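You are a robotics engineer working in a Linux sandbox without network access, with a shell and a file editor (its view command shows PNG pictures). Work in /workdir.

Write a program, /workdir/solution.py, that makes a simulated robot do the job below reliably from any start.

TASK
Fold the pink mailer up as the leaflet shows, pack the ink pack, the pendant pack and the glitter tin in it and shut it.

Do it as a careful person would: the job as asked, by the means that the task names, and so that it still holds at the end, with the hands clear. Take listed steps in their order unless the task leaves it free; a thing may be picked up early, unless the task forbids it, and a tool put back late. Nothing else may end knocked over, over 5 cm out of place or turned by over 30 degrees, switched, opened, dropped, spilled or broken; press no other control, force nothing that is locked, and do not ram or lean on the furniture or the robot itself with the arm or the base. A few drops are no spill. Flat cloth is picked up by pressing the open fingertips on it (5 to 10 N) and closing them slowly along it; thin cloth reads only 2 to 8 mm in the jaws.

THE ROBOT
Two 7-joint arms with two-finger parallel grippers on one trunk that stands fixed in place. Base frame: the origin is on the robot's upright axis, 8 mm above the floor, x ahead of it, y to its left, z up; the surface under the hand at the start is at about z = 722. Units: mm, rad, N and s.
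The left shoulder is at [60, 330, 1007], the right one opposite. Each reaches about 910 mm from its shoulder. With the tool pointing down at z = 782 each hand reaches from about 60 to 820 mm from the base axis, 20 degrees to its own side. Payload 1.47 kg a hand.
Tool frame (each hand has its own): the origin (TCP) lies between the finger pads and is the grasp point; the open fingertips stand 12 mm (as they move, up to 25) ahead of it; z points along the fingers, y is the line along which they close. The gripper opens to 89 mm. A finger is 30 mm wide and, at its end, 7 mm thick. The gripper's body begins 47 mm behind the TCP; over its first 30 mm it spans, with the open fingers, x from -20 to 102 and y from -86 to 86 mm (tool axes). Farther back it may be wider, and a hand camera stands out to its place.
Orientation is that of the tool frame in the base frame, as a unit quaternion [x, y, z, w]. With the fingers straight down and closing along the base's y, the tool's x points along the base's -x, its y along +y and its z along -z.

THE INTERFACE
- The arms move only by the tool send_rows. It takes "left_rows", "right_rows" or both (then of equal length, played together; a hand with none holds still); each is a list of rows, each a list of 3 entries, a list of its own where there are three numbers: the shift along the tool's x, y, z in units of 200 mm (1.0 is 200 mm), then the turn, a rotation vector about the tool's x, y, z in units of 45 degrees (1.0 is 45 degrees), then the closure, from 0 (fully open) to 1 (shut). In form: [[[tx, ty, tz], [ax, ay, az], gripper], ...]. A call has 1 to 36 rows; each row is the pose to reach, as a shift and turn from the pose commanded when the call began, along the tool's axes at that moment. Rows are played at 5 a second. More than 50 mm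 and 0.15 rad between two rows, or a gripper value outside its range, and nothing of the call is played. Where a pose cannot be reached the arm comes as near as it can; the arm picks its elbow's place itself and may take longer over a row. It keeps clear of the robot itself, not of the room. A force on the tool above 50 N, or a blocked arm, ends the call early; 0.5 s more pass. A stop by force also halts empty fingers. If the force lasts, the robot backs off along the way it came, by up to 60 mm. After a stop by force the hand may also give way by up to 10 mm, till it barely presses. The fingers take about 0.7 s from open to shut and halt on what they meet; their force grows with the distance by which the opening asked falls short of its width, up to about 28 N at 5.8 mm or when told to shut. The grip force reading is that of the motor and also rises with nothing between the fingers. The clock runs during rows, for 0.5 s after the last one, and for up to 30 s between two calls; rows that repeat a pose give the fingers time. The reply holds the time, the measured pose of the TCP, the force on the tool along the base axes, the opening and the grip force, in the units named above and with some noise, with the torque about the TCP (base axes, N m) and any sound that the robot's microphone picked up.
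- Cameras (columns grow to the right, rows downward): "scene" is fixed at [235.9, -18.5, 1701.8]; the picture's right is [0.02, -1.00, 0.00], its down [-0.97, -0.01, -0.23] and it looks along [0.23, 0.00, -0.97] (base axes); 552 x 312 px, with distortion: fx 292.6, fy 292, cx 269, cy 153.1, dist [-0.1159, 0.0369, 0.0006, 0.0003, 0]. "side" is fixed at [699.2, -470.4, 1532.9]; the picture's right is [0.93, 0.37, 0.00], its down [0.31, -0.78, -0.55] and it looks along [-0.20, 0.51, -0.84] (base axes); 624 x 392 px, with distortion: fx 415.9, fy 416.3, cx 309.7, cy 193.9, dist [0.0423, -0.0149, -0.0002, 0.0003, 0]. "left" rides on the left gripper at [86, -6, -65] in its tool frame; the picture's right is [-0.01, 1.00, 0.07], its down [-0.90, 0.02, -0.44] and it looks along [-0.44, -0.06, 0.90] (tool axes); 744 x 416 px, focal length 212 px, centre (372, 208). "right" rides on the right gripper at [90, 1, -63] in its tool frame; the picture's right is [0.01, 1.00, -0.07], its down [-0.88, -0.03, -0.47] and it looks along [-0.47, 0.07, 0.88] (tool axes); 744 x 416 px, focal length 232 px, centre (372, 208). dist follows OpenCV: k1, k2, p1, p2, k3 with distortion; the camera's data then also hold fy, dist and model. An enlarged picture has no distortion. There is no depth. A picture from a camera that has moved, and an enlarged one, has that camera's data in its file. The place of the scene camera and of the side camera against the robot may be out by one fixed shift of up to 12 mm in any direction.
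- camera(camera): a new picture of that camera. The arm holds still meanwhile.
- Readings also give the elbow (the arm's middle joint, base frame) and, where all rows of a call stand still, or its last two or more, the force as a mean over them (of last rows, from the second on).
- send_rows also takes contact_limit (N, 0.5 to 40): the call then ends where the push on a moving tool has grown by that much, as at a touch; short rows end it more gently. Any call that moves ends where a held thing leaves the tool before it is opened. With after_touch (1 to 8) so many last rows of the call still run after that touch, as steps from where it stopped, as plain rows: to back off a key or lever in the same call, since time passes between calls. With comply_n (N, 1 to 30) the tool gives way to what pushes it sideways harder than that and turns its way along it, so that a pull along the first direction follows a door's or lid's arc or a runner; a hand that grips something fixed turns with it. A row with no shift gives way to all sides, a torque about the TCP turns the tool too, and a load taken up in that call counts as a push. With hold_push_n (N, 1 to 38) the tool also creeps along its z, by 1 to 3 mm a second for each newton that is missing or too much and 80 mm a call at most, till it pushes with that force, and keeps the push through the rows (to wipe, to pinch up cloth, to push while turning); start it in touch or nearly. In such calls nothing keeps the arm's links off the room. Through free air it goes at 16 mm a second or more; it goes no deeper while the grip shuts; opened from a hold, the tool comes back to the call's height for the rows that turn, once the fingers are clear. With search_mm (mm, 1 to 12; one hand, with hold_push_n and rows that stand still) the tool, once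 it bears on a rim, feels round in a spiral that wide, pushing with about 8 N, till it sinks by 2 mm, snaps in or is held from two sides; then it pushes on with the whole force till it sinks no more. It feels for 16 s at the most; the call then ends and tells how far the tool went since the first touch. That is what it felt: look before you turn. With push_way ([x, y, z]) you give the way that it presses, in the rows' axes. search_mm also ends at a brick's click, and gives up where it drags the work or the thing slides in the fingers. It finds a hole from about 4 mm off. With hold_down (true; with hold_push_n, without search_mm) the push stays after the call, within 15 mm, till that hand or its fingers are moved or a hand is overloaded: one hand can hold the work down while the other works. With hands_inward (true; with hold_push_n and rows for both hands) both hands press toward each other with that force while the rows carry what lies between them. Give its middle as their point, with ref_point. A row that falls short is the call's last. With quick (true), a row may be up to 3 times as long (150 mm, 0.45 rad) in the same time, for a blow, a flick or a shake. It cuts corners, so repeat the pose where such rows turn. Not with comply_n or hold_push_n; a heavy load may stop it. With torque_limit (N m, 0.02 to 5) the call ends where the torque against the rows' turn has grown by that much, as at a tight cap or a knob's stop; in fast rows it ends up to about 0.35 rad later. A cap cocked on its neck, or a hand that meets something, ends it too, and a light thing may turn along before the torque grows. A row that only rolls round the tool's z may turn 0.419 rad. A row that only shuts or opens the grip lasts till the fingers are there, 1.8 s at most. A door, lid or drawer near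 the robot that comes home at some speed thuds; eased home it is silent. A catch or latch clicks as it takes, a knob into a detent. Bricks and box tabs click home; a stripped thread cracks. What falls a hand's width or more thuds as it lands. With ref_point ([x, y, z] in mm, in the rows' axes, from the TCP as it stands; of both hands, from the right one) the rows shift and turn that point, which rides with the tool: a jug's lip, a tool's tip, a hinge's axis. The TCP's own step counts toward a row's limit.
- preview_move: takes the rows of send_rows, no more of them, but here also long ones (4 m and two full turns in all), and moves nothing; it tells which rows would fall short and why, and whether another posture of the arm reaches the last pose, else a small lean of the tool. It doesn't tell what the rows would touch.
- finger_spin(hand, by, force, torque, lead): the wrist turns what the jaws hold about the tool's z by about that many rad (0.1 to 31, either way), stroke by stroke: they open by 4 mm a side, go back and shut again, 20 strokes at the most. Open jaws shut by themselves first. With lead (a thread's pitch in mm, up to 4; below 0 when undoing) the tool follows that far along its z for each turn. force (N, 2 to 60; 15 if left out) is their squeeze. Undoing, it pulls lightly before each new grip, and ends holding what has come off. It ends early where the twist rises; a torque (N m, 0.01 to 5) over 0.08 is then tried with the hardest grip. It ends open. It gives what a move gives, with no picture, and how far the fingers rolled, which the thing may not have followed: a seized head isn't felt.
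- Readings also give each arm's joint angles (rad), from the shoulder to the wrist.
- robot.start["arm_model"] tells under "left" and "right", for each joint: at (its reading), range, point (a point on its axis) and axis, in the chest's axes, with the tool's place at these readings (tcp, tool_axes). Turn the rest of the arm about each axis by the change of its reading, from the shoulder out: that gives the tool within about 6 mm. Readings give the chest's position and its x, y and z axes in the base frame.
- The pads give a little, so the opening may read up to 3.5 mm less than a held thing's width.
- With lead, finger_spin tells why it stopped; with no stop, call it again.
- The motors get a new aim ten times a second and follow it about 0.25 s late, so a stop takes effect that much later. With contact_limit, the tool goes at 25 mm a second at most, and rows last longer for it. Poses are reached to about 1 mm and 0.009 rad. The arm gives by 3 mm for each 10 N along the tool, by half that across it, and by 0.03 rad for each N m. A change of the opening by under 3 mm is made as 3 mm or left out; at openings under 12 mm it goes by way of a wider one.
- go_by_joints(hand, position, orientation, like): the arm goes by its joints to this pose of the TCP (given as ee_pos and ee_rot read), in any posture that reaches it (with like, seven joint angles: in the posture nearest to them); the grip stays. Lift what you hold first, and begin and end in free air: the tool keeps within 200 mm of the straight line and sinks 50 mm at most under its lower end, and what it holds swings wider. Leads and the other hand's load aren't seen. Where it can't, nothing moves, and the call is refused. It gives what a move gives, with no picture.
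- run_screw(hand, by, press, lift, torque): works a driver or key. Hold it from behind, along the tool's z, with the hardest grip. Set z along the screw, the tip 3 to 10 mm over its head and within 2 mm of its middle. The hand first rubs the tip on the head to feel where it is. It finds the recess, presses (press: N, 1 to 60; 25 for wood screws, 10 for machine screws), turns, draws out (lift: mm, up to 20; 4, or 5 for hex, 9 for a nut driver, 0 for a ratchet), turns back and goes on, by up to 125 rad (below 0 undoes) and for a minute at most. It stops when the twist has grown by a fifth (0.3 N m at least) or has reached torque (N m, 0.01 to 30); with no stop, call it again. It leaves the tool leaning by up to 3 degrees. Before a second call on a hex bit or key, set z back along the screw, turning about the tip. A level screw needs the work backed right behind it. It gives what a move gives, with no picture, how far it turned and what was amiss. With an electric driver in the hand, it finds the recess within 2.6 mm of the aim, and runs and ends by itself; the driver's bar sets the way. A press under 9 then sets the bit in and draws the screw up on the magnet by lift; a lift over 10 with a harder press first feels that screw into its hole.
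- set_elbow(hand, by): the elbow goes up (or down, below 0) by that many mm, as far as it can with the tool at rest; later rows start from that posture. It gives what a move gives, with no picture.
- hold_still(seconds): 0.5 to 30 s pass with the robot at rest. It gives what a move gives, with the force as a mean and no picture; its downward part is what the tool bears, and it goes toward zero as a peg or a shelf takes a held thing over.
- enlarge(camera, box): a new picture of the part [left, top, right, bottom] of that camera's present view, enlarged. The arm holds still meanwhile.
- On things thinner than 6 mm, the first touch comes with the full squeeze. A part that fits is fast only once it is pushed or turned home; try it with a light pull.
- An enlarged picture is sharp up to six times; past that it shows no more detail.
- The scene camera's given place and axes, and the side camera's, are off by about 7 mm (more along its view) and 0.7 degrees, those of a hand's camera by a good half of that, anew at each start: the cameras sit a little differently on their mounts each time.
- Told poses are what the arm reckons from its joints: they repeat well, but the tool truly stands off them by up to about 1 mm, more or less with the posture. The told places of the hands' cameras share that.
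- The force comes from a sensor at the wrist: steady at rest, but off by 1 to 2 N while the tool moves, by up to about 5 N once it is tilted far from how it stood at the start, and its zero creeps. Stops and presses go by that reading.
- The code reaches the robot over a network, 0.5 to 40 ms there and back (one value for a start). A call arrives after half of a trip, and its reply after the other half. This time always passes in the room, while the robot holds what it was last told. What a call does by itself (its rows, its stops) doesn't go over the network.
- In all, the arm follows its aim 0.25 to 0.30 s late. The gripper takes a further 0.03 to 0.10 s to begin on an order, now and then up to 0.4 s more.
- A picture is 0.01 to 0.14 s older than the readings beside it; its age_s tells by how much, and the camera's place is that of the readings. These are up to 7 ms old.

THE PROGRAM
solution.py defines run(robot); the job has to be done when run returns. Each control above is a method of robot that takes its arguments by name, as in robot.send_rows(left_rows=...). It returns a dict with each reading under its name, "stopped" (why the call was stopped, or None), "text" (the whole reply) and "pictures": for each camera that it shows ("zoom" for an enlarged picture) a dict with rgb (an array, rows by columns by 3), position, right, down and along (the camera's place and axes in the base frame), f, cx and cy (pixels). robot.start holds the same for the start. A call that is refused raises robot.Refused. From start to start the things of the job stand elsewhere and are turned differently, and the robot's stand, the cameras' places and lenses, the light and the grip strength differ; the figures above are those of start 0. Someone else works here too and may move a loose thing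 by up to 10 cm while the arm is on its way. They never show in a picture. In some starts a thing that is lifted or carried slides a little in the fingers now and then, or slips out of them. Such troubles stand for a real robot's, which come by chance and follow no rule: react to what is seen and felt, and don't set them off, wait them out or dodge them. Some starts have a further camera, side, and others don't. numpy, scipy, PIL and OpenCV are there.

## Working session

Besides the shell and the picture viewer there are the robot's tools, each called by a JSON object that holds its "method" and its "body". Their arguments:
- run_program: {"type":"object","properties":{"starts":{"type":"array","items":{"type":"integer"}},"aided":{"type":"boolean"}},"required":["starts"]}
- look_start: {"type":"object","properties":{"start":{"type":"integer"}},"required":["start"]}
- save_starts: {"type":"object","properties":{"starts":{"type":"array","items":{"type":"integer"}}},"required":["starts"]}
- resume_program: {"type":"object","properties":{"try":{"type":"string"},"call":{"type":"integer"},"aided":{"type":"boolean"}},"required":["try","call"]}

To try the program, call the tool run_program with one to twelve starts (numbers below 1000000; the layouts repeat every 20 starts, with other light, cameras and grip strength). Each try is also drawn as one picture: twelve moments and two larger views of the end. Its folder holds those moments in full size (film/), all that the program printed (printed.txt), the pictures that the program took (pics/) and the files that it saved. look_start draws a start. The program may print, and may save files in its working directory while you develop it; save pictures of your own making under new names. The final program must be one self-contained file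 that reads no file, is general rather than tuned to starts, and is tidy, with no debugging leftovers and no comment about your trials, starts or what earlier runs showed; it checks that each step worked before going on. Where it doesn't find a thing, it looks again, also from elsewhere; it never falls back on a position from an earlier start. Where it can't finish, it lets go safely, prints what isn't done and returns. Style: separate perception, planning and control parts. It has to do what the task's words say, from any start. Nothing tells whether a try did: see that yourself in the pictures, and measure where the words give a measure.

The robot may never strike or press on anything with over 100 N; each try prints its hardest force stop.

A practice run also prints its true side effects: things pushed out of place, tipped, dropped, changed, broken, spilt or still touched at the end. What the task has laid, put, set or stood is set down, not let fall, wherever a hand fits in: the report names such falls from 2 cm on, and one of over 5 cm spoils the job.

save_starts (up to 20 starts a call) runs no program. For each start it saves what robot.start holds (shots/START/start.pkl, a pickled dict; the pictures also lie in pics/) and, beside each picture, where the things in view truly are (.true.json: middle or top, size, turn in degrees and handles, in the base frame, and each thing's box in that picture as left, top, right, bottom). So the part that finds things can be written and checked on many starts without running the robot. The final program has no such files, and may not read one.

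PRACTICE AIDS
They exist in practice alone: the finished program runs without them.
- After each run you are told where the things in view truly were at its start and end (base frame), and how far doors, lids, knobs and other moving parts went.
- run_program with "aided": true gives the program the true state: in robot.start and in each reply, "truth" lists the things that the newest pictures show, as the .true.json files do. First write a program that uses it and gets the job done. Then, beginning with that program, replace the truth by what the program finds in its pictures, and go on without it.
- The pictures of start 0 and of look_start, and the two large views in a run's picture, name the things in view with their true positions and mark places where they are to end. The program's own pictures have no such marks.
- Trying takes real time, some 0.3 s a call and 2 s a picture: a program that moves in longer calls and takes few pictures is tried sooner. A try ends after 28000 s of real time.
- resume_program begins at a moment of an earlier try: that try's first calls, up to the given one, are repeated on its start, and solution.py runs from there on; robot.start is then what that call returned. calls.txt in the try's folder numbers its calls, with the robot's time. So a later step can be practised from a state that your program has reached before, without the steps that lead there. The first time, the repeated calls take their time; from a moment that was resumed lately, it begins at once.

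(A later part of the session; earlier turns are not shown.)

{"method": "run_program", "body": {"starts": [340,341,342,343,344,345,346,347,348,349,350,351]}}

```text
start 340: the program ran to its end; ended at 604 s after 452 calls; force stops 0; side effects: none; picture: runs/072_start340/film.png
truly, at the start (base frame, mm): pink mailer middle [375.0, 10.0, 723.0], turned -101.0 degrees; ink pack middle [628.0, -260.0, 730.0], turned 4.0 degrees; pink mailer inside top [379.0, 9.0, 725.0], turned -101.0 degrees; pendant pack middle [686.0, 146.0, 730.0], turned -130.0 degrees; glitter tin middle [639.0, 240.0, 730.0], turned 141.0 degrees; pink mailer right lid wing middle [559.0, -155.0, 723.0], turned to 0.0 degrees (shut 90.0, open 0.0); pink mailer lid middle [581.0, -29.0, 723.0], turned to -0.0 degrees (shut 90.0, open 0.0); pink mailer right back ear middle [451.0, -150.0, 723.0], turned to 0.0 degrees (shut 90.0, open 0.0); pink mailer tuck flap middle [679.0, -47.0, 723.0], turned to -0.0 degrees (shut 90.0, open 0.0); pink mailer left wall top middle [408.0, 191.0, 723.0], turned to 0.0 degrees (shut 90.0, open 0.0); pink mailer left outer wall middle [402.0, 155.0, 723.0], turned to 0.0 degrees (shut 90.0, open 0.0); pink mailer left inner wall middle [415.0, 227.0, 723.0], turned to 0.0 degrees (shut 90.0, open 0.0); pink mailer back wall middle [478.0, -10.0, 723.0], turned to -0.0 degrees (shut 90.0, open 0.0); pink mailer left back ear middle [503.0, 130.0, 723.0], turned to 0.0 degrees (shut 90.0, open 0.0); pink mailer left front ear middle [298.0, 169.0, 723.0], turned to -0.0 degrees (shut 90.0, open 0.0); mailer leaflet middle [860.0, -59.0, 854.0], turned -90.0 degrees
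truly, at the end (base frame, mm): pink mailer middle [435.0, 5.0, 723.0], turned -92.0 degrees; ink pack middle [429.0, -30.0, 733.0], turned -2.0 degrees; pink mailer inside top [439.0, 5.0, 725.0], turned -92.0 degrees; pendant pack middle [466.0, 38.0, 733.0], turned -91.0 degrees; glitter tin middle [406.0, 43.0, 733.0], turned -145.0 degrees; pink mailer right wall top middle [431.0, -105.0, 791.0], turned to 89.6 degrees (shut 90.0, open 0.0); pink mailer left wall top middle [439.0, 115.0, 791.0], turned to 92.2 degrees (shut 90.0, open 0.0); pink mailer left outer wall middle [439.0, 119.0, 757.0], turned to 89.6 degrees (shut 90.0, open 0.0); pink mailer right outer wall middle [431.0, -108.0, 757.0], turned to 89.6 degrees (shut 90.0, open 0.0); pink mailer right front ear middle [392.0, -104.0, 756.0], turned to 89.6 degrees (shut 90.0, open 0.0); pink mailer right inner wall middle [431.0, -101.0, 758.0], turned to 89.8 degrees (shut 90.0, open 0.0); pink mailer right lid wing middle [431.0, -93.0, 763.0], turned to 99.2 degrees (shut 90.0, open 0.0); pink mailer left front ear middle [400.0, 117.0, 756.0], turned to 89.6 degrees (shut 90.0, open 0.0); pink mailer left inner wall middle [439.0, 111.0, 757.0], turned to 87.2 degrees (shut 90.0, open 0.0); pink mailer left lid wing middle [438.0, 104.0, 763.0], turned to 98.1 degrees (shut 90.0, open 0.0); pink mailer left back ear middle [477.0, 114.0, 755.0], turned to 89.6 degrees (shut 90.0, open 0.0)
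truly, parts that move: pink mailer right lid wing turns from 90 (shut) to 0 (open) degrees: 0 at the start, 0 to 168.1 on the way, 99.2 at the end; pink mailer lid turns from 90 (shut) to 0 (open) degrees: -0 at the start, -1.3 to 90.8 on the way, 90.8 at the end; pink mailer right back ear turns from 90 (shut) to 0 (open) degrees: 0 at the start, -9.9 to 162.3 on the way, 89.6 at the end; pink mailer tuck flap turns from 90 (shut) to 0 (open) degrees: -0 at the start, -0 to 131.7 on the way, 88.9 at the end; pink mailer left wall top turns from 90 (shut) to 0 (open) degrees: 0 at the start, -0.2 to 99 on the way, 92.2 at the end; pink mailer left outer wall turns from 90 (shut) to 0 (open) degrees: 0 at the start, -0.1 to 90.4 on the way, 89.6 at the end; pink mailer left inner wall turns from 90 (shut) to 0 (open) degrees: 0 at the start, 0 to 109.7 on the way, 87.2 at the end; pink mailer back wall turns from 90 (shut) to 0 (open) degrees: -0 at the start, -0 to 142.6 on the way, 91.1 at the end
The mailer is folded, packed and shut.

start 341: the program ran to its end; ended at 558 s after 427 calls; force stops 0; side effects: none; picture: runs/072_start341/film.png
truly, at the start (base frame, mm): pink mailer middle [401.0, -6.0, 729.0], turned -96.0 degrees; ink pack middle [584.0, -274.0, 737.0], turned 99.0 degrees; pink mailer inside top [405.0, -6.0, 731.0], turned -96.0 degrees; pendant pack middle [732.0, 191.0, 736.0], turned 12.0 degrees; glitter tin middle [573.0, 238.0, 736.0], turned -98.0 degrees; pink mailer right outer wall middle [385.0, -153.0, 729.0], turned to 0.0 degrees (shut 90.0, open 0.0); pink mailer right wall top middle [381.0, -190.0, 729.0], turned to 0.0 degrees (shut 90.0, open 0.0); pink mailer right back ear middle [489.0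, -159.0, 729.0], turned to 0.0 degrees (shut 90.0, open 0.0); pink mailer right inner wall middle [377.0, -226.0, 729.0], turned to 0.0 degrees (shut 90.0, open 0.0); pink mailer left wall top middle [420.0, 178.0, 729.0], turned to 0.0 degrees (shut 90.0, open 0.0); pink mailer left inner wall middle [424.0, 214.0, 729.0], turned to 0.0 degrees (shut 90.0, open 0.0); pink mailer left outer wall middle [417.0, 141.0, 729.0], turned to 0.0 degrees (shut 90.0, open 0.0); pink mailer left back ear middle [520.0, 124.0, 729.0], turned to 0.0 degrees (shut 90.0, open 0.0); pink mailer right front ear middle [282.0, -136.0, 729.0], turned to -0.0 degrees (shut 90.0, open 0.0); pink mailer left front ear middle [312.0, 147.0, 729.0], turned to -0.0 degrees (shut 90.0, open 0.0); pink mailer right lid wing middle [597.0, -156.0, 729.0], turned to 0.0 degrees (shut 90.0, open 0.0)
truly, at the end (base frame, mm): pink mailer middle [435.0, -13.0, 729.0], turned -92.0 degrees; ink pack middle [427.0, -50.0, 740.0], turned 178.0 degrees; pink mailer inside top [439.0, -13.0, 731.0], turned -92.0 degrees; pendant pack middle [466.0, 18.0, 739.0], turned -2.0 degrees; glitter tin middle [408.0, 22.0, 739.0], turned -40.0 degrees; pink mailer left wall top middle [439.0, 97.0, 797.0], turned to 92.9 degrees (shut 90.0, open 0.0); pink mailer right wall top middle [430.0, -123.0, 797.0], turned to 90.7 degrees (shut 90.0, open 0.0); pink mailer left outer wall middle [439.0, 101.0, 764.0], turned to 89.6 degrees (shut 90.0, open 0.0); pink mailer left front ear middle [400.0, 99.0, 763.0], turned to 89.6 degrees (shut 90.0, open 0.0); pink mailer left inner wall middle [439.0, 93.0, 764.0], turned to 86.5 degrees (shut 90.0, open 0.0); pink mailer left lid wing middle [438.0, 85.0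, 770.0], turned to 99.1 degrees (shut 90.0, open 0.0); pink mailer right front ear middle [390.0, -121.0, 763.0], turned to 89.6 degrees (shut 90.0, open 0.0); pink mailer right outer wall middle [430.0, -126.0, 764.0], turned to 89.6 degrees (shut 90.0, open 0.0); pink mailer left back ear middle [478.0, 96.0, 762.0], turned to 89.6 degrees (shut 90.0, open 0.0); pink mailer right inner wall middle [430.0, -119.0, 764.0], turned to 88.7 degrees (shut 90.0, open 0.0); pink mailer right lid wing middle [430.0, -110.0, 770.0], turned to 101.2 degrees (shut 90.0, open 0.0)
truly, parts that move: pink mailer right outer wall turns from 90 (shut) to 0 (open) degrees: 0 at the start, 0 to 90.4 on the way, 89.6 at the end; pink mailer right wall top turns from 90 (shut) to 0 (open) degrees: 0 at the start, 0 to 99.7 on the way, 90.7 at the end; pink mailer right back ear turns from 90 (shut) to 0 (open) degrees: 0 at the start, -10.5 to 162.1 on the way, 89.6 at the end; pink mailer right inner wall turns from 90 (shut) to 0 (open) degrees: 0 at the start, 0 to 107.5 on the way, 88.7 at the end; pink mailer left wall top turns from 90 (shut) to 0 (open) degrees: 0 at the start, -0.2 to 99.4 on the way, 92.9 at the end; pink mailer left inner wall turns from 90 (shut) to 0 (open) degrees: 0 at the start, 0 to 108.4 on the way, 86.5 at the end; pink mailer left outer wall turns from 90 (shut) to 0 (open) degrees: 0 at the start, 0 to 90.4 on the way, 89.6 at the end; pink mailer left back ear turns from 90 (shut) to 0 (open) degrees: 0 at the start, -10.5 to 166.8 on the way, 89.6 at the end
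The mailer is folded, packed and shut.

start 342: the program ran to its end; ended at 560 s after 418 calls; force stops 0; side effects: none; picture: runs/072_start342/film.png
truly, at the start (base frame, mm): pink mailer middle [429.0, -29.0, 737.0], turned -86.0 degrees; ink pack middle [585.0, -261.0, 744.0], turned 98.0 degrees; pink mailer inside top [433.0, -29.0, 739.0], turned -86.0 degrees; pendant pack middle [714.0, 229.0, 745.0], turned 152.0 degrees; glitter tin middle [590.0, 226.0, 744.0], turned -133.0 degrees; pink mailer right back ear middle [544.0, -163.0, 737.0], turned to 0.0 degrees (shut 90.0, open 0.0); pink mailer right lid wing middle [649.0, -141.0, 737.0], turned to 0.0 degrees (shut 90.0, open 0.0); pink mailer right outer wall middle [440.0, -176.0, 737.0], turned to 0.0 degrees (shut 90.0, open 0.0); pink mailer right wall top middle [443.0, -213.0, 737.0], turned to 0.0 degrees (shut 90.0, open 0.0); pink mailer back wall middle [534.0, -21.0, 737.0], turned to -0.0 degrees (shut 90.0, open 0.0); pink mailer right inner wall middle [446.0, -250.0, 737.0], turned to 0.0 degrees (shut 90.0, open 0.0); pink mailer lid middle [638.0, -13.0, 737.0], turned to -0.0 degrees (shut 90.0, open 0.0); pink mailer tuck flap middle [738.0, -6.0, 737.0], turned to -0.0 degrees (shut 90.0, open 0.0); pink mailer right front ear middle [336.0, -179.0, 737.0], turned to -0.0 degrees (shut 90.0, open 0.0); mailer leaflet middle [877.0, -106.0, 869.0], turned -95.0 degrees; pink mailer left inner wall middle [413.0, 192.0, 737.0], turned to 0.0 degrees (shut 90.0, open 0.0)
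truly, at the end (base frame, mm): pink mailer middle [472.0, -18.0, 737.0], turned -87.0 degrees; ink pack middle [469.0, -54.0, 747.0], turned 3.0 degrees; pink mailer inside top [476.0, -18.0, 739.0], turned -87.0 degrees; pendant pack middle [501.0, 20.0, 748.0], turned -177.0 degrees; glitter tin middle [441.0, 17.0, 747.0], turned -130.0 degrees; pink mailer right wall top middle [477.0, -128.0, 805.0], turned to 91.5 degrees (shut 90.0, open 0.0); pink mailer left wall top middle [466.0, 92.0, 805.0], turned to 90.1 degrees (shut 90.0, open 0.0); pink mailer right outer wall middle [478.0, -132.0, 772.0], turned to 89.6 degrees (shut 90.0, open 0.0); pink mailer left front ear middle [427.0, 90.0, 771.0], turned to 89.6 degrees (shut 90.0, open 0.0); pink mailer left outer wall middle [466.0, 95.0, 772.0], turned to 89.6 degrees (shut 90.0, open 0.0); pink mailer right front ear middle [438.0, -130.0, 771.0], turned to 89.6 degrees (shut 90.0, open 0.0); pink mailer right inner wall middle [477.0, -125.0, 772.0], turned to 87.9 degrees (shut 90.0, open 0.0); pink mailer right lid wing middle [476.0, -116.0, 778.0], turned to 98.3 degrees (shut 90.0, open 0.0); pink mailer left inner wall middle [466.0, 88.0, 772.0], turned to 89.3 degrees (shut 90.0, open 0.0); pink mailer left lid wing middle [466.0, 79.0, 778.0], turned to 99.6 degrees (shut 90.0, open 0.0); pink mailer right back ear middle [516.0, -126.0, 770.0], turned to 89.6 degrees (shut 90.0, open 0.0)
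truly, parts that move: pink mailer right back ear turns from 90 (shut) to 0 (open) degrees: 0 at the start, -9.5 to 166.8 on the way, 89.6 at the end; pink mailer right lid wing turns from 90 (shut) to 0 (open) degrees: 0 at the start, -10.6 to 169.3 on the way, 98.3 at the end; pink mailer right outer wall turns from 90 (shut) to 0 (open) degrees: 0 at the start, 0 to 90.4 on the way, 89.6 at the end; pink mailer right wall top turns from 90 (shut) to 0 (open) degrees: 0 at the start, -0.2 to 99.5 on the way, 91.5 at the end; pink mailer back wall turns from 90 (shut) to 0 (open) degrees: -0 at the start, -0 to 142.4 on the way, 91.1 at the end; pink mailer right inner wall turns from 90 (shut) to 0 (open) degrees: 0 at the start, 0 to 109.2 on the way, 87.9 at the end; pink mailer lid turns from 90 (shut) to 0 (open) degrees: -0 at the start, -2.2 to 90.8 on the way, 90.8 at the end; pink mailer tuck flap turns from 90 (shut) to 0 (open) degrees: -0 at the start, -0 to 128.3 on the way, 88.9 at the end
The mailer is folded, packed and shut.

start 343: the program ran to its end; ended at 571 s after 422 calls; force stops 0; side effects: none; picture: runs/072_start343/film.png
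truly, at the start (base frame, mm): pink mailer middle [425.0, 29.0, 731.0], turned -85.0 degrees; ink pack middle [694.0, -254.0, 738.0], turned 84.0 degrees; pink mailer inside top [429.0, 29.0, 733.0], turned -85.0 degrees; pendant pack middle [714.0, 266.0, 738.0], turned 150.0 degrees; glitter tin middle [537.0, 246.0, 738.0], turned -78.0 degrees; pink mailer right wall top middle [442.0, -155.0, 731.0], turned to 0.0 degrees (shut 90.0, open 0.0); pink mailer right inner wall middle [445.0, -192.0, 731.0], turned to 0.0 degrees (shut 90.0, open 0.0); pink mailer right outer wall middle [438.0, -118.0, 731.0], turned to 0.0 degrees (shut 90.0, open 0.0); pink mailer left wall top middle [407.0, 213.0, 731.0], turned to 0.0 degrees (shut 90.0, open 0.0); pink mailer left outer wall middle [411.0, 176.0, 731.0], turned to 0.0 degrees (shut 90.0, open 0.0); pink mailer right front ear middle [334.0, -123.0, 731.0], turned to -0.0 degrees (shut 90.0, open 0.0); pink mailer left inner wall middle [404.0, 250.0, 731.0], turned to 0.0 degrees (shut 90.0, open 0.0); pink mailer right back ear middle [542.0, -103.0, 731.0], turned to 0.0 degrees (shut 90.0, open 0.0); pink mailer left back ear middle [515.0, 181.0, 731.0], turned to 0.0 degrees (shut 90.0, open 0.0); pink mailer left front ear middle [307.0, 161.0, 731.0], turned to -0.0 degrees (shut 90.0, open 0.0); pink mailer front wall middle [320.0, 19.0, 731.0], turned to 0.0 degrees (shut 90.0, open 0.0)
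truly, at the end (base frame, mm): pink mailer middle [451.0, 39.0, 731.0], turned -87.0 degrees; ink pack middle [447.0, 2.0, 741.0], turned -177.0 degrees; pink mailer inside top [455.0, 39.0, 733.0], turned -87.0 degrees; pendant pack middle [479.0, 74.0, 741.0], turned -177.0 degrees; glitter tin middle [421.0, 73.0, 741.0], turned -15.0 degrees; pink mailer right wall top middle [457.0, -71.0, 799.0], turned to 91.6 degrees (shut 90.0, open 0.0); pink mailer left wall top middle [446.0, 149.0, 799.0], turned to 90.0 degrees (shut 90.0, open 0.0); pink mailer right outer wall middle [457.0, -75.0, 765.0], turned to 89.6 degrees (shut 90.0, open 0.0); pink mailer right front ear middle [417.0, -73.0, 764.0], turned to 89.6 degrees (shut 90.0, open 0.0); pink mailer right inner wall middle [457.0, -68.0, 765.0], turned to 87.8 degrees (shut 90.0, open 0.0); pink mailer right lid wing middle [455.0, -60.0, 771.0], turned to 97.9 degrees (shut 90.0, open 0.0); pink mailer left outer wall middle [446.0, 152.0, 765.0], turned to 89.6 degrees (shut 90.0, open 0.0); pink mailer left front ear middle [407.0, 147.0, 764.0], turned to 89.6 degrees (shut 90.0, open 0.0); pink mailer left inner wall middle [446.0, 145.0, 766.0], turned to 89.4 degrees (shut 90.0, open 0.0); pink mailer right back ear middle [495.0, -70.0, 763.0], turned to 89.6 degrees (shut 90.0, open 0.0); pink mailer left lid wing middle [446.0, 136.0, 771.0], turned to 100.8 degrees (shut 90.0, open 0.0)
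truly, parts that move: pink mailer right wall top turns from 90 (shut) to 0 (open) degrees: 0 at the start, -0.2 to 99.5 on the way, 91.6 at the end; pink mailer right inner wall turns from 90 (shut) to 0 (open) degrees: 0 at the start, 0 to 107.8 on the way, 87.8 at the end; pink mailer right outer wall turns from 90 (shut) to 0 (open) degrees: 0 at the start, 0 to 90.4 on the way, 89.6 at the end; pink mailer left wall top turns from 90 (shut) to 0 (open) degrees: 0 at the start, 0 to 98.7 on the way, 90 at the end; pink mailer left outer wall turns from 90 (shut) to 0 (open) degrees: 0 at the start, 0 to 90.4 on the way, 89.6 at the end; pink mailer right front ear turns from 90 (shut) to 0 (open) degrees: -0 at the start, -15.7 to 170.7 on the way, 89.6 at the end; pink mailer left inner wall turns from 90 (shut) to 0 (open) degrees: 0 at the start, 0 to 108.3 on the way, 89.4 at the end; pink mailer right back ear turns from 90 (shut) to 0 (open) degrees: 0 at the start, -10.2 to 167.2 on the way, 89.6 at the end
The mailer is folded, packed and shut.

start 344: the program ran to its end; ended at 619 s after 481 calls; force stops 0; side effects: none; picture: runs/072_start344/film.png
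truly, at the start (base frame, mm): pink mailer middle [388.0, 39.0, 727.0], turned -99.0 degrees; ink pack middle [688.0, -196.0, 735.0], turned -159.0 degrees; pink mailer inside top [392.0, 39.0, 729.0], turned -99.0 degrees; pendant pack middle [757.0, 174.0, 734.0], turned -101.0 degrees; glitter tin middle [656.0, 224.0, 734.0], turned -130.0 degrees; pink mailer left inner wall middle [424.0, 258.0, 727.0], turned to 0.0 degrees (shut 90.0, open 0.0); pink mailer left wall top middle [418.0, 222.0, 727.0], turned to 0.0 degrees (shut 90.0, open 0.0); pink mailer left outer wall middle [412.0, 185.0, 727.0], turned to 0.0 degrees (shut 90.0, open 0.0); pink mailer left back ear middle [514.0, 163.0, 727.0], turned to 0.0 degrees (shut 90.0, open 0.0); pink mailer right back ear middle [468.0, -118.0, 727.0], turned to 0.0 degrees (shut 90.0, open 0.0); pink mailer right wall top middle [359.0, -143.0, 727.0], turned to 0.0 degrees (shut 90.0, open 0.0); pink mailer right outer wall middle [365.0, -106.0, 727.0], turned to 0.0 degrees (shut 90.0, open 0.0); pink mailer right inner wall middle [353.0, -179.0, 727.0], turned to 0.0 degrees (shut 90.0, open 0.0); pink mailer left front ear middle [309.0, 197.0, 727.0], turned to -0.0 degrees (shut 90.0, open 0.0); pink mailer right lid wing middle [576.0, -121.0, 727.0], turned to 0.0 degrees (shut 90.0, open 0.0); pink mailer left lid wing middle [618.0, 131.0, 727.0], turned to 0.0 degrees (shut 90.0, open 0.0)
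truly, at the end (base frame, mm): pink mailer middle [443.0, 29.0, 727.0], turned -94.0 degrees; ink pack middle [437.0, -8.0, 738.0], turned 176.0 degrees; pink mailer inside top [447.0, 29.0, 729.0], turned -94.0 degrees; pendant pack middle [475.0, 59.0, 737.0], turned -94.0 degrees; glitter tin middle [416.0, 64.0, 737.0], turned -74.0 degrees; pink mailer left wall top middle [450.0, 139.0, 795.0], turned to 91.5 degrees (shut 90.0, open 0.0); pink mailer right wall top middle [436.0, -81.0, 796.0], turned to 90.1 degrees (shut 90.0, open 0.0); pink mailer left outer wall middle [450.0, 142.0, 762.0], turned to 89.6 degrees (shut 90.0, open 0.0); pink mailer left front ear middle [411.0, 141.0, 761.0], turned to 89.6 degrees (shut 90.0, open 0.0); pink mailer left inner wall middle [450.0, 135.0, 762.0], turned to 87.9 degrees (shut 90.0, open 0.0); pink mailer left lid wing middle [449.0, 128.0, 768.0], turned to 96.5 degrees (shut 90.0, open 0.0); pink mailer right outer wall middle [436.0, -84.0, 762.0], turned to 89.6 degrees (shut 90.0, open 0.0); pink mailer right front ear middle [397.0, -79.0, 761.0], turned to 89.6 degrees (shut 90.0, open 0.0); pink mailer right inner wall middle [437.0, -77.0, 762.0], turned to 89.3 degrees (shut 90.0, open 0.0); pink mailer left back ear middle [488.0, 136.0, 760.0], turned to 89.6 degrees (shut 90.0, open 0.0); pink mailer right lid wing middle [436.0, -68.0, 768.0], turned to 100.5 degrees (shut 90.0, open 0.0)
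truly, parts that move: pink mailer left inner wall turns from 90 (shut) to 0 (open) degrees: 0 at the start, 0 to 108 on the way, 87.9 at the end; pink mailer left wall top turns from 90 (shut) to 0 (open) degrees: 0 at the start, -0.2 to 99.6 on the way, 91.5 at the end; pink mailer left outer wall turns from 90 (shut) to 0 (open) degrees: 0 at the start, 0 to 90.4 on the way, 89.6 at the end; pink mailer left back ear turns from 90 (shut) to 0 (open) degrees: 0 at the start, -11.3 to 168.4 on the way, 89.6 at the end; pink mailer right back ear turns from 90 (shut) to 0 (open) degrees: 0 at the start, -11.3 to 162.4 on the way, 89.6 at the end; pink mailer right wall top turns from 90 (shut) to 0 (open) degrees: 0 at the start, 0 to 99.4 on the way, 90.1 at the end; pink mailer right outer wall turns from 90 (shut) to 0 (open) degrees: 0 at the start, 0 to 90.4 on the way, 89.6 at the end; pink mailer right inner wall turns from 90 (shut) to 0 (open) degrees: 0 at the start, 0 to 109.2 on the way, 89.3 at the end
The mailer is folded, packed and shut.

start 345: the program ran to its end; ended at 554 s after 421 calls; force stops 0; side effects: none; picture: runs/072_start345/film.png
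truly, at the start (base frame, mm): pink mailer middle [405.0, -71.0, 737.0], turned -91.0 degrees; ink pack middle [552.0, -334.0, 744.0], turned -53.0 degrees; pink mailer inside top [409.0, -71.0, 738.0], turned -91.0 degrees; pendant pack middle [633.0, 235.0, 744.0], turned 128.0 degrees; glitter tin middle [505.0, 194.0, 744.0], turned -177.0 degrees; pink mailer right back ear middle [508.0, -214.0, 737.0], turned to 0.0 degrees (shut 90.0, open 0.0); pink mailer right lid wing middle [615.0, -200.0, 737.0], turned to 0.0 degrees (shut 90.0, open 0.0); pink mailer left inner wall middle [407.0, 151.0, 737.0], turned to 0.0 degrees (shut 90.0, open 0.0); pink mailer left wall top middle [406.0, 114.0, 737.0], turned to 0.0 degrees (shut 90.0, open 0.0); pink mailer right outer wall middle [403.0, -218.0, 737.0], turned to 0.0 degrees (shut 90.0, open 0.0); pink mailer right wall top middle [403.0, -255.0, 737.0], turned to 0.0 degrees (shut 90.0, open 0.0); pink mailer left outer wall middle [406.0, 77.0, 737.0], turned to 0.0 degrees (shut 90.0, open 0.0); pink mailer back wall middle [510.0, -72.0, 737.0], turned to -0.0 degrees (shut 90.0, open 0.0); pink mailer right inner wall middle [403.0, -292.0, 737.0], turned to 0.0 degrees (shut 90.0, open 0.0); pink mailer left back ear middle [510.0, 71.0, 737.0], turned to 0.0 degrees (shut 90.0, open 0.0); pink mailer lid middle [614.0, -72.0, 737.0], turned to -0.0 degrees (shut 90.0, open 0.0)
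truly, at the end (base frame, mm): pink mailer middle [443.0, -73.0, 737.0], turned -86.0 degrees; ink pack middle [440.0, -110.0, 747.0], turned -175.0 degrees; pink mailer inside top [447.0, -73.0, 738.0], turned -86.0 degrees; pendant pack middle [473.0, -38.0, 747.0], turned -176.0 degrees; glitter tin middle [414.0, -39.0, 747.0], turned -153.0 degrees; pink mailer right wall top middle [450.0, -183.0, 805.0], turned to 92.7 degrees (shut 90.0, open 0.0); pink mailer left wall top middle [436.0, 37.0, 805.0], turned to 88.6 degrees (shut 90.0, open 0.0); pink mailer right outer wall middle [450.0, -187.0, 771.0], turned to 89.6 degrees (shut 90.0, open 0.0); pink mailer right inner wall middle [450.0, -179.0, 771.0], turned to 86.7 degrees (shut 90.0, open 0.0); pink mailer right lid wing middle [448.0, -172.0, 777.0], turned to 96.7 degrees (shut 90.0, open 0.0); pink mailer right front ear middle [410.0, -186.0, 770.0], turned to 89.6 degrees (shut 90.0, open 0.0); pink mailer left outer wall middle [436.0, 40.0, 771.0], turned to 89.6 degrees (shut 90.0, open 0.0); pink mailer right back ear middle [488.0, -181.0, 769.0], turned to 89.6 degrees (shut 90.0, open 0.0); pink mailer left front ear middle [397.0, 34.0, 770.0], turned to 89.6 degrees (shut 90.0, open 0.0); pink mailer left lid wing middle [436.0, 26.0, 777.0], turned to 94.5 degrees (shut 90.0, open 0.0); pink mailer left inner wall middle [436.0, 33.0, 772.0], turned to 90.8 degrees (shut 90.0, open 0.0)
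truly, parts that move: pink mailer right back ear turns from 90 (shut) to 0 (open) degrees: 0 at the start, -9.7 to 167.3 on the way, 89.6 at the end; pink mailer right lid wing turns from 90 (shut) to 0 (open) degrees: 0 at the start, -16 to 167.2 on the way, 96.7 at the end; pink mailer left inner wall turns from 90 (shut) to 0 (open) degrees: 0 at the start, 0 to 109.4 on the way, 90.8 at the end; pink mailer left wall top turns from 90 (shut) to 0 (open) degrees: 0 at the start, 0 to 98.9 on the way, 88.6 at the end; pink mailer right outer wall turns from 90 (shut) to 0 (open) degrees: 0 at the start, -0.1 to 90.4 on the way, 89.6 at the end; pink mailer right wall top turns from 90 (shut) to 0 (open) degrees: 0 at the start, -0.2 to 99.5 on the way, 92.7 at the end; pink mailer left outer wall turns from 90 (shut) to 0 (open) degrees: 0 at the start, 0 to 90.4 on the way, 89.6 at the end; pink mailer back wall turns from 90 (shut) to 0 (open) degrees: -0 at the start, -0 to 142.4 on the way, 91.1 at the end
The mailer is folded, packed and shut.

start 346: the program ran to its end; ended at 592 s after 438 calls; force stops 0; side effects: none; picture: runs/072_start346/film.png
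truly, at the start (base frame, mm): pink mailer middle [397.0, 66.0, 737.0], turned -90.0 degrees; ink pack middle [738.0, -178.0, 745.0], turned 104.0 degrees; pink mailer inside top [401.0, 66.0, 739.0], turned -90.0 degrees; pendant pack middle [557.0, 277.0, 745.0], turned 175.0 degrees; glitter tin middle [688.0, 272.0, 744.0], turned -73.0 degrees; pink mailer left inner wall middle [397.0, 287.0, 737.0], turned to 0.0 degrees (shut 90.0, open 0.0); pink mailer left wall top middle [397.0, 250.0, 737.0], turned to 0.0 degrees (shut 90.0, open 0.0); pink mailer left back ear middle [502.0, 208.0, 737.0], turned to 0.0 degrees (shut 90.0, open 0.0); pink mailer left outer wall middle [397.0, 213.0, 737.0], turned to 0.0 degrees (shut 90.0, open 0.0); pink mailer left lid wing middle [609.0, 193.0, 737.0], turned to 0.0 degrees (shut 90.0, open 0.0); pink mailer right outer wall middle [397.0, -82.0, 737.0], turned to 0.0 degrees (shut 90.0, open 0.0); pink mailer right wall top middle [397.0, -119.0, 737.0], turned to 0.0 degrees (shut 90.0, open 0.0); pink mailer left front ear middle [293.0, 208.0, 737.0], turned to -0.0 degrees (shut 90.0, open 0.0); pink mailer right inner wall middle [397.0, -156.0, 737.0], turned to 0.0 degrees (shut 90.0, open 0.0); pink mailer right front ear middle [293.0, -77.0, 737.0], turned to -0.0 degrees (shut 90.0, open 0.0); pink mailer right back ear middle [502.0, -77.0, 737.0], turned to 0.0 degrees (shut 90.0, open 0.0)
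truly, at the end (base frame, mm): pink mailer middle [442.0, 57.0, 737.0], turned -94.0 degrees; ink pack middle [433.0, 17.0, 748.0], turned 176.0 degrees; pink mailer inside top [446.0, 56.0, 739.0], turned -94.0 degrees; pendant pack middle [470.0, 87.0, 748.0], turned -93.0 degrees; glitter tin middle [413.0, 90.0, 747.0], turned 13.0 degrees; pink mailer left wall top middle [449.0, 167.0, 805.0], turned to 92.2 degrees (shut 90.0, open 0.0); pink mailer right wall top middle [434.0, -53.0, 806.0], turned to 88.9 degrees (shut 90.0, open 0.0); pink mailer left outer wall middle [449.0, 170.0, 772.0], turned to 89.6 degrees (shut 90.0, open 0.0); pink mailer left front ear middle [410.0, 169.0, 771.0], turned to 89.6 degrees (shut 90.0, open 0.0); pink mailer left inner wall middle [449.0, 163.0, 772.0], turned to 87.2 degrees (shut 90.0, open 0.0); pink mailer left lid wing middle [448.0, 155.0, 778.0], turned to 97.9 degrees (shut 90.0, open 0.0); pink mailer right front ear middle [395.0, -50.0, 771.0], turned to 89.6 degrees (shut 90.0, open 0.0); pink mailer right outer wall middle [434.0, -57.0, 772.0], turned to 89.6 degrees (shut 90.0, open 0.0); pink mailer right inner wall middle [434.0, -49.0, 772.0], turned to 90.5 degrees (shut 90.0, open 0.0); pink mailer right lid wing middle [434.0, -41.0, 778.0], turned to 98.2 degrees (shut 90.0, open 0.0); pink mailer left back ear middle [487.0, 164.0, 770.0], turned to 89.6 degrees (shut 90.0, open 0.0)
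truly, parts that move: pink mailer left inner wall turns from 90 (shut) to 0 (open) degrees: 0 at the start, 0 to 108.9 on the way, 87.2 at the end; pink mailer left wall top turns from 90 (shut) to 0 (open) degrees: 0 at the start, -0.2 to 99.5 on the way, 92.2 at the end; pink mailer left back ear turns from 90 (shut) to 0 (open) degrees: 0 at the start, -9.5 to 166.2 on the way, 89.6 at the end; pink mailer left outer wall turns from 90 (shut) to 0 (open) degrees: 0 at the start, 0 to 90.4 on the way, 89.6 at the end; pink mailer left lid wing turns from 90 (shut) to 0 (open) degrees: 0 at the start, -17.1 to 169.2 on the way, 97.9 at the end; pink mailer right outer wall turns from 90 (shut) to 0 (open) degrees: 0 at the start, 0 to 90.4 on the way, 89.6 at the end; pink mailer right wall top turns from 90 (shut) to 0 (open) degrees: 0 at the start, 0 to 99.4 on the way, 88.9 at the end; pink mailer left front ear turns from 90 (shut) to 0 (open) degrees: -0 at the start, -13 to 167.5 on the way, 89.6 at the end
The mailer is folded, packed and shut.

start 347: the program ran to its end; ended at 572 s after 437 calls; force stops 0; side effects: none; picture: runs/072_start347/film.png
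truly, at the start (base frame, mm): pink mailer middle [442.0, -100.0, 736.0], turned -92.0 degrees; ink pack middle [680.0, -333.0, 743.0], turned 154.0 degrees; pink mailer inside top [446.0, -101.0, 737.0], turned -92.0 degrees; pendant pack middle [616.0, 115.0, 743.0], turned -86.0 degrees; glitter tin middle [725.0, 161.0, 743.0], turned 100.0 degrees; pink mailer left inner wall middle [451.0, 121.0, 736.0], turned to 0.0 degrees (shut 90.0, open 0.0); pink mailer left wall top middle [449.0, 84.0, 736.0], turned to 0.0 degrees (shut 90.0, open 0.0); pink mailer left outer wall middle [448.0, 47.0, 736.0], turned to 0.0 degrees (shut 90.0, open 0.0); pink mailer left back ear middle [552.0, 37.0, 736.0], turned to 0.0 degrees (shut 90.0, open 0.0); pink mailer left front ear middle [344.0, 46.0, 736.0], turned to -0.0 degrees (shut 90.0, open 0.0); pink mailer left lid wing middle [658.0, 18.0, 736.0], turned to 0.0 degrees (shut 90.0, open 0.0); pink mailer right outer wall middle [435.0, -248.0, 736.0], turned to 0.0 degrees (shut 90.0, open 0.0); pink mailer right wall top middle [434.0, -285.0, 736.0], turned to 0.0 degrees (shut 90.0, open 0.0); pink mailer right front ear middle [331.0, -238.0, 736.0], turned to -0.0 degrees (shut 90.0, open 0.0); pink mailer front wall middle [336.0, -96.0, 736.0], turned to 0.0 degrees (shut 90.0, open 0.0); pink mailer right back ear middle [540.0, -247.0, 736.0], turned to 0.0 degrees (shut 90.0, open 0.0)
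truly, at the end (base frame, mm): pink mailer middle [472.0, -94.0, 736.0], turned -85.0 degrees; ink pack middle [471.0, -130.0, 746.0], turned -174.0 degrees; pink mailer inside top [476.0, -93.0, 737.0], turned -85.0 degrees; pendant pack middle [497.0, -56.0, 746.0], turned -85.0 degrees; glitter tin middle [440.0, -60.0, 746.0], turned -150.0 degrees; pink mailer left wall top middle [462.0, 16.0, 804.0], turned to 87.4 degrees (shut 90.0, open 0.0); pink mailer right wall top middle [483.0, -204.0, 804.0], turned to 91.7 degrees (shut 90.0, open 0.0); pink mailer right outer wall middle [483.0, -207.0, 770.0], turned to 89.6 degrees (shut 90.0, open 0.0); pink mailer left outer wall middle [462.0, 19.0, 770.0], turned to 89.6 degrees (shut 90.0, open 0.0); pink mailer left front ear middle [423.0, 12.0, 769.0], turned to 89.6 degrees (shut 90.0, open 0.0); pink mailer right front ear middle [443.0, -207.0, 769.0], turned to 89.6 degrees (shut 90.0, open 0.0); pink mailer right inner wall middle [482.0, -200.0, 770.0], turned to 87.7 degrees (shut 90.0, open 0.0); pink mailer left inner wall middle [463.0, 12.0, 771.0], turned to 91.9 degrees (shut 90.0, open 0.0); pink mailer right lid wing middle [481.0, -192.0, 776.0], turned to 97.1 degrees (shut 90.0, open 0.0); pink mailer left lid wing middle [463.0, 4.0, 776.0], turned to 98.9 degrees (shut 90.0, open 0.0); pink mailer right back ear middle [521.0, -200.0, 768.0], turned to 89.6 degrees (shut 90.0, open 0.0)
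truly, parts that move: pink mailer left inner wall turns from 90 (shut) to 0 (open) degrees: 0 at the start, 0 to 108.8 on the way, 91.9 at the end; pink mailer left wall top turns from 90 (shut) to 0 (open) degrees: 0 at the start, 0 to 99.4 on the way, 87.4 at the end; pink mailer left outer wall turns from 90 (shut) to 0 (open) degrees: 0 at the start, 0 to 90.4 on the way, 89.6 at the end; pink mailer left back ear turns from 90 (shut) to 0 (open) degrees: 0 at the start, -9.7 to 163.8 on the way, 89.6 at the end; pink mailer left front ear turns from 90 (shut) to 0 (open) degrees: -0 at the start, -9.9 to 172 on the way, 89.6 at the end; pink mailer left lid wing turns from 90 (shut) to 0 (open) degrees: 0 at the start, 0 to 167 on the way, 98.9 at the end; pink mailer right outer wall turns from 90 (shut) to 0 (open) degrees: 0 at the start, 0 to 90.4 on the way, 89.6 at the end; pink mailer right wall top turns from 90 (shut) to 0 (open) degrees: 0 at the start, -0.2 to 99.4 on the way, 91.7 at the end
The mailer is folded, packed and shut.

start 348: the program ran to its end; ended at 566 s after 422 calls; force stops 0; side effects: none; picture: runs/072_start348/film.png
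truly, at the start (base frame, mm): pink mailer middle [439.0, -40.0, 724.0], turned -75.0 degrees; ink pack middle [662.0, -256.0, 731.0], turned -140.0 degrees; pink mailer inside top [443.0, -39.0, 725.0], turned -75.0 degrees; pendant pack middle [613.0, 269.0, 731.0], turned -39.0 degrees; glitter tin middle [520.0, 209.0, 730.0], turned -141.0 degrees; pink mailer right outer wall middle [477.0, -182.0, 724.0], turned to 0.0 degrees (shut 90.0, open 0.0); pink mailer right wall top middle [486.0, -219.0, 724.0], turned to 0.0 degrees (shut 90.0, open 0.0); pink mailer right inner wall middle [495.0, -254.0, 724.0], turned to 0.0 degrees (shut 90.0, open 0.0); pink mailer right back ear middle [576.0, -151.0, 724.0], turned to 0.0 degrees (shut 90.0, open 0.0); pink mailer right front ear middle [374.0, -204.0, 724.0], turned to -0.0 degrees (shut 90.0, open 0.0); pink mailer back wall middle [542.0, -13.0, 724.0], turned to -0.0 degrees (shut 90.0, open 0.0); pink mailer front wall middle [338.0, -66.0, 724.0], turned to 0.0 degrees (shut 90.0, open 0.0); pink mailer left inner wall middle [384.0, 175.0, 724.0], turned to 0.0 degrees (shut 90.0, open 0.0); pink mailer right lid wing middle [676.0, -110.0, 724.0], turned to 0.0 degrees (shut 90.0, open 0.0); pink mailer left wall top middle [393.0, 139.0, 724.0], turned to 0.0 degrees (shut 90.0, open 0.0); pink mailer left outer wall middle [402.0, 103.0, 724.0], turned to 0.0 degrees (shut 90.0, open 0.0)
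truly, at the end (base frame, mm): pink mailer middle [466.0, -26.0, 724.0], turned -87.0 degrees; ink pack middle [463.0, -61.0, 734.0], turned -177.0 degrees; pink mailer inside top [470.0, -26.0, 725.0], turned -87.0 degrees; pendant pack middle [495.0, 9.0, 734.0], turned 3.0 degrees; glitter tin middle [435.0, 8.0, 733.0], turned -108.0 degrees; pink mailer right wall top middle [472.0, -136.0, 792.0], turned to 90.3 degrees (shut 90.0, open 0.0); pink mailer left wall top middle [461.0, 84.0, 792.0], turned to 89.4 degrees (shut 90.0, open 0.0); pink mailer right outer wall middle [472.0, -140.0, 758.0], turned to 89.6 degrees (shut 90.0, open 0.0); pink mailer right front ear middle [432.0, -138.0, 757.0], turned to 89.6 degrees (shut 90.0, open 0.0); pink mailer right inner wall middle [472.0, -132.0, 758.0], turned to 89.0 degrees (shut 90.0, open 0.0); pink mailer right lid wing middle [471.0, -125.0, 764.0], turned to 97.4 degrees (shut 90.0, open 0.0); pink mailer left front ear middle [421.0, 82.0, 757.0], turned to 89.6 degrees (shut 90.0, open 0.0); pink mailer left outer wall middle [461.0, 87.0, 758.0], turned to 89.6 degrees (shut 90.0, open 0.0); pink mailer right back ear middle [510.0, -134.0, 756.0], turned to 89.6 degrees (shut 90.0, open 0.0); pink mailer left inner wall middle [461.0, 80.0, 758.0], turned to 90.0 degrees (shut 90.0, open 0.0); pink mailer left lid wing middle [461.0, 71.0, 764.0], turned to 100.4 degrees (shut 90.0, open 0.0)
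truly, parts that move: pink mailer right outer wall turns from 90 (shut) to 0 (open) degrees: 0 at the start, 0 to 90.4 on the way, 89.6 at the end; pink mailer right wall top turns from 90 (shut) to 0 (open) degrees: 0 at the start, -0.2 to 99.6 on the way, 90.3 at the end; pink mailer right inner wall turns from 90 (shut) to 0 (open) degrees: 0 at the start, 0 to 108.9 on the way, 89 at the end; pink mailer right back ear turns from 90 (shut) to 0 (open) degrees: 0 at the start, -10.3 to 164.7 on the way, 89.6 at the end; pink mailer right front ear turns from 90 (shut) to 0 (open) degrees: -0 at the start, -10.9 to 170.5 on the way, 89.6 at the end; pink mailer back wall turns from 90 (shut) to 0 (open) degrees: -0 at the start, -0 to 142.8 on the way, 91.1 at the end; pink mailer front wall turns from 90 (shut) to 0 (open) degrees: 0 at the start, 0 to 141.1 on the way, 89.2 at the end; pink mailer left inner wall turns from 90 (shut) to 0 (open) degrees: 0 at the start, 0 to 109.6 on the way, 90 at the end
The mailer is folded, packed and shut.

start 349: the program ran to its end; ended at 563 s after 418 calls; force stops 0; side effects: none; picture: runs/072_start349/film.png
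truly, at the start (base frame, mm): pink mailer middle [450.0, 20.0, 732.0], turned -99.0 degrees; ink pack middle [539.0, -237.0, 739.0], turned -137.0 degrees; pink mailer inside top [454.0, 19.0, 734.0], turned -99.0 degrees; pendant pack middle [704.0, 254.0, 740.0], turned -129.0 degrees; glitter tin middle [634.0, 284.0, 739.0], turned 88.0 degrees; pink mailer left inner wall middle [485.0, 239.0, 732.0], turned to 0.0 degrees (shut 90.0, open 0.0); pink mailer left wall top middle [479.0, 202.0, 732.0], turned to 0.0 degrees (shut 90.0, open 0.0); pink mailer left outer wall middle [473.0, 165.0, 732.0], turned to 0.0 degrees (shut 90.0, open 0.0); pink mailer right outer wall middle [427.0, -126.0, 732.0], turned to 0.0 degrees (shut 90.0, open 0.0); pink mailer left front ear middle [370.0, 177.0, 732.0], turned to -0.0 degrees (shut 90.0, open 0.0); pink mailer right wall top middle [421.0, -163.0, 732.0], turned to 0.0 degrees (shut 90.0, open 0.0); pink mailer right back ear middle [531.0, -137.0, 732.0], turned to 0.0 degrees (shut 90.0, open 0.0); pink mailer right inner wall middle [416.0, -199.0, 732.0], turned to 0.0 degrees (shut 90.0, open 0.0); pink mailer left back ear middle [576.0, 144.0, 732.0], turned to 0.0 degrees (shut 90.0, open 0.0); pink mailer right front ear middle [325.0, -105.0, 732.0], turned to -0.0 degrees (shut 90.0, open 0.0); pink mailer back wall middle [555.0, 3.0, 732.0], turned to -0.0 degrees (shut 90.0, open 0.0)
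truly, at the end (base frame, mm): pink mailer middle [468.0, 12.0, 732.0], turned -94.0 degrees; ink pack middle [459.0, -24.0, 742.0], turned 176.0 degrees; pink mailer inside top [472.0, 12.0, 734.0], turned -94.0 degrees; pendant pack middle [498.0, 43.0, 743.0], turned -94.0 degrees; glitter tin middle [440.0, 50.0, 742.0], turned 113.0 degrees; pink mailer left wall top middle [476.0, 122.0, 800.0], turned to 91.3 degrees (shut 90.0, open 0.0); pink mailer right wall top middle [459.0, -98.0, 800.0], turned to 89.2 degrees (shut 90.0, open 0.0); pink mailer left outer wall middle [476.0, 125.0, 767.0], turned to 89.6 degrees (shut 90.0, open 0.0); pink mailer left front ear middle [436.0, 125.0, 766.0], turned to 89.6 degrees (shut 90.0, open 0.0); pink mailer left inner wall middle [475.0, 118.0, 767.0], turned to 88.1 degrees (shut 90.0, open 0.0); pink mailer right outer wall middle [459.0, -101.0, 767.0], turned to 89.6 degrees (shut 90.0, open 0.0); pink mailer left lid wing middle [474.0, 109.0, 773.0], turned to 99.4 degrees (shut 90.0, open 0.0); pink mailer right front ear middle [420.0, -95.0, 766.0], turned to 89.6 degrees (shut 90.0, open 0.0); pink mailer right inner wall middle [460.0, -94.0, 767.0], turned to 90.2 degrees (shut 90.0, open 0.0); pink mailer right lid wing middle [460.0, -86.0, 773.0], turned to 98.2 degrees (shut 90.0, open 0.0); pink mailer left back ear middle [514.0, 119.0, 765.0], turned to 89.6 degrees (shut 90.0, open 0.0)
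truly, parts that move: pink mailer left inner wall turns from 90 (shut) to 0 (open) degrees: 0 at the start, 0 to 109.4 on the way, 88.1 at the end; pink mailer left wall top turns from 90 (shut) to 0 (open) degrees: 0 at the start, -0.2 to 99.6 on the way, 91.3 at the end; pink mailer left outer wall turns from 90 (shut) to 0 (open) degrees: 0 at the start, 0 to 90.4 on the way, 89.6 at the end; pink mailer right outer wall turns from 90 (shut) to 0 (open) degrees: 0 at the start, 0 to 90.4 on the way, 89.6 at the end; pink mailer left front ear turns from 90 (shut) to 0 (open) degrees: -0 at the start, -11.4 to 168.8 on the way, 89.6 at the end; pink mailer right wall top turns from 90 (shut) to 0 (open) degrees: 0 at the start, 0 to 99.5 on the way, 89.2 at the end; pink mailer right back ear turns from 90 (shut) to 0 (open) degrees: 0 at the start, -9.5 to 162.2 on the way, 89.6 at the end; pink mailer right inner wall turns from 90 (shut) to 0 (open) degrees: 0 at the start, 0 to 109.2 on the way, 90.2 at the end
The mailer is folded, packed and shut.

start 350: the program ran to its end; ended at 569 s after 429 calls; force stops 0; side effects: none; picture: runs/072_start350/film.png
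truly, at the start (base frame, mm): pink mailer middle [432.0, 64.0, 738.0], turned -104.0 degrees; ink pack middle [494.0, -280.0, 745.0], turned 108.0 degrees; pink mailer inside top [436.0, 63.0, 740.0], turned -104.0 degrees; pendant pack middle [617.0, 237.0, 745.0], turned 105.0 degrees; glitter tin middle [691.0, 230.0, 745.0], turned 14.0 degrees; pink mailer right back ear middle [499.0, -99.0, 738.0], turned to 0.0 degrees (shut 90.0, open 0.0); pink mailer right lid wing middle [606.0, -111.0, 738.0], turned to 0.0 degrees (shut 90.0, open 0.0); pink mailer left inner wall middle [485.0, 279.0, 738.0], turned to 0.0 degrees (shut 90.0, open 0.0); pink mailer left wall top middle [476.0, 243.0, 738.0], turned to 0.0 degrees (shut 90.0, open 0.0); pink mailer right wall top middle [387.0, -116.0, 738.0], turned to 0.0 degrees (shut 90.0, open 0.0); pink mailer right inner wall middle [378.0, -151.0, 738.0], turned to 0.0 degrees (shut 90.0, open 0.0); pink mailer right outer wall middle [396.0, -79.0, 738.0], turned to 0.0 degrees (shut 90.0, open 0.0); pink mailer left outer wall middle [467.0, 207.0, 738.0], turned to 0.0 degrees (shut 90.0, open 0.0); pink mailer left front ear middle [365.0, 227.0, 738.0], turned to -0.0 degrees (shut 90.0, open 0.0); pink mailer back wall middle [534.0, 38.0, 738.0], turned to -0.0 degrees (shut 90.0, open 0.0); pink mailer lid middle [635.0, 13.0, 738.0], turned to -0.0 degrees (shut 90.0, open 0.0)
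truly, at the end (base frame, mm): pink mailer middle [474.0, 56.0, 738.0], turned -93.0 degrees; ink pack middle [467.0, 21.0, 748.0], turned 177.0 degrees; pink mailer inside top [478.0, 55.0, 740.0], turned -93.0 degrees; pendant pack middle [505.0, 88.0, 748.0], turned 177.0 degrees; glitter tin middle [446.0, 94.0, 748.0], turned -43.0 degrees; pink mailer left wall top middle [480.0, 166.0, 806.0], turned to 90.1 degrees (shut 90.0, open 0.0); pink mailer right wall top middle [467.0, -54.0, 806.0], turned to 89.6 degrees (shut 90.0, open 0.0); pink mailer left outer wall middle [480.0, 169.0, 772.0], turned to 89.6 degrees (shut 90.0, open 0.0); pink mailer left front ear middle [440.0, 168.0, 771.0], turned to 89.6 degrees (shut 90.0, open 0.0); pink mailer left inner wall middle [479.0, 162.0, 773.0], turned to 89.3 degrees (shut 90.0, open 0.0); pink mailer left lid wing middle [478.0, 154.0, 778.0], turned to 97.1 degrees (shut 90.0, open 0.0); pink mailer right outer wall middle [467.0, -58.0, 772.0], turned to 89.6 degrees (shut 90.0, open 0.0); pink mailer right front ear middle [428.0, -52.0, 771.0], turned to 89.6 degrees (shut 90.0, open 0.0); pink mailer right inner wall middle [468.0, -51.0, 773.0], turned to 89.8 degrees (shut 90.0, open 0.0); pink mailer left back ear middle [518.0, 164.0, 770.0], turned to 89.6 degrees (shut 90.0, open 0.0); pink mailer right lid wing middle [467.0, -42.0, 779.0], turned to 99.5 degrees (shut 90.0, open 0.0)
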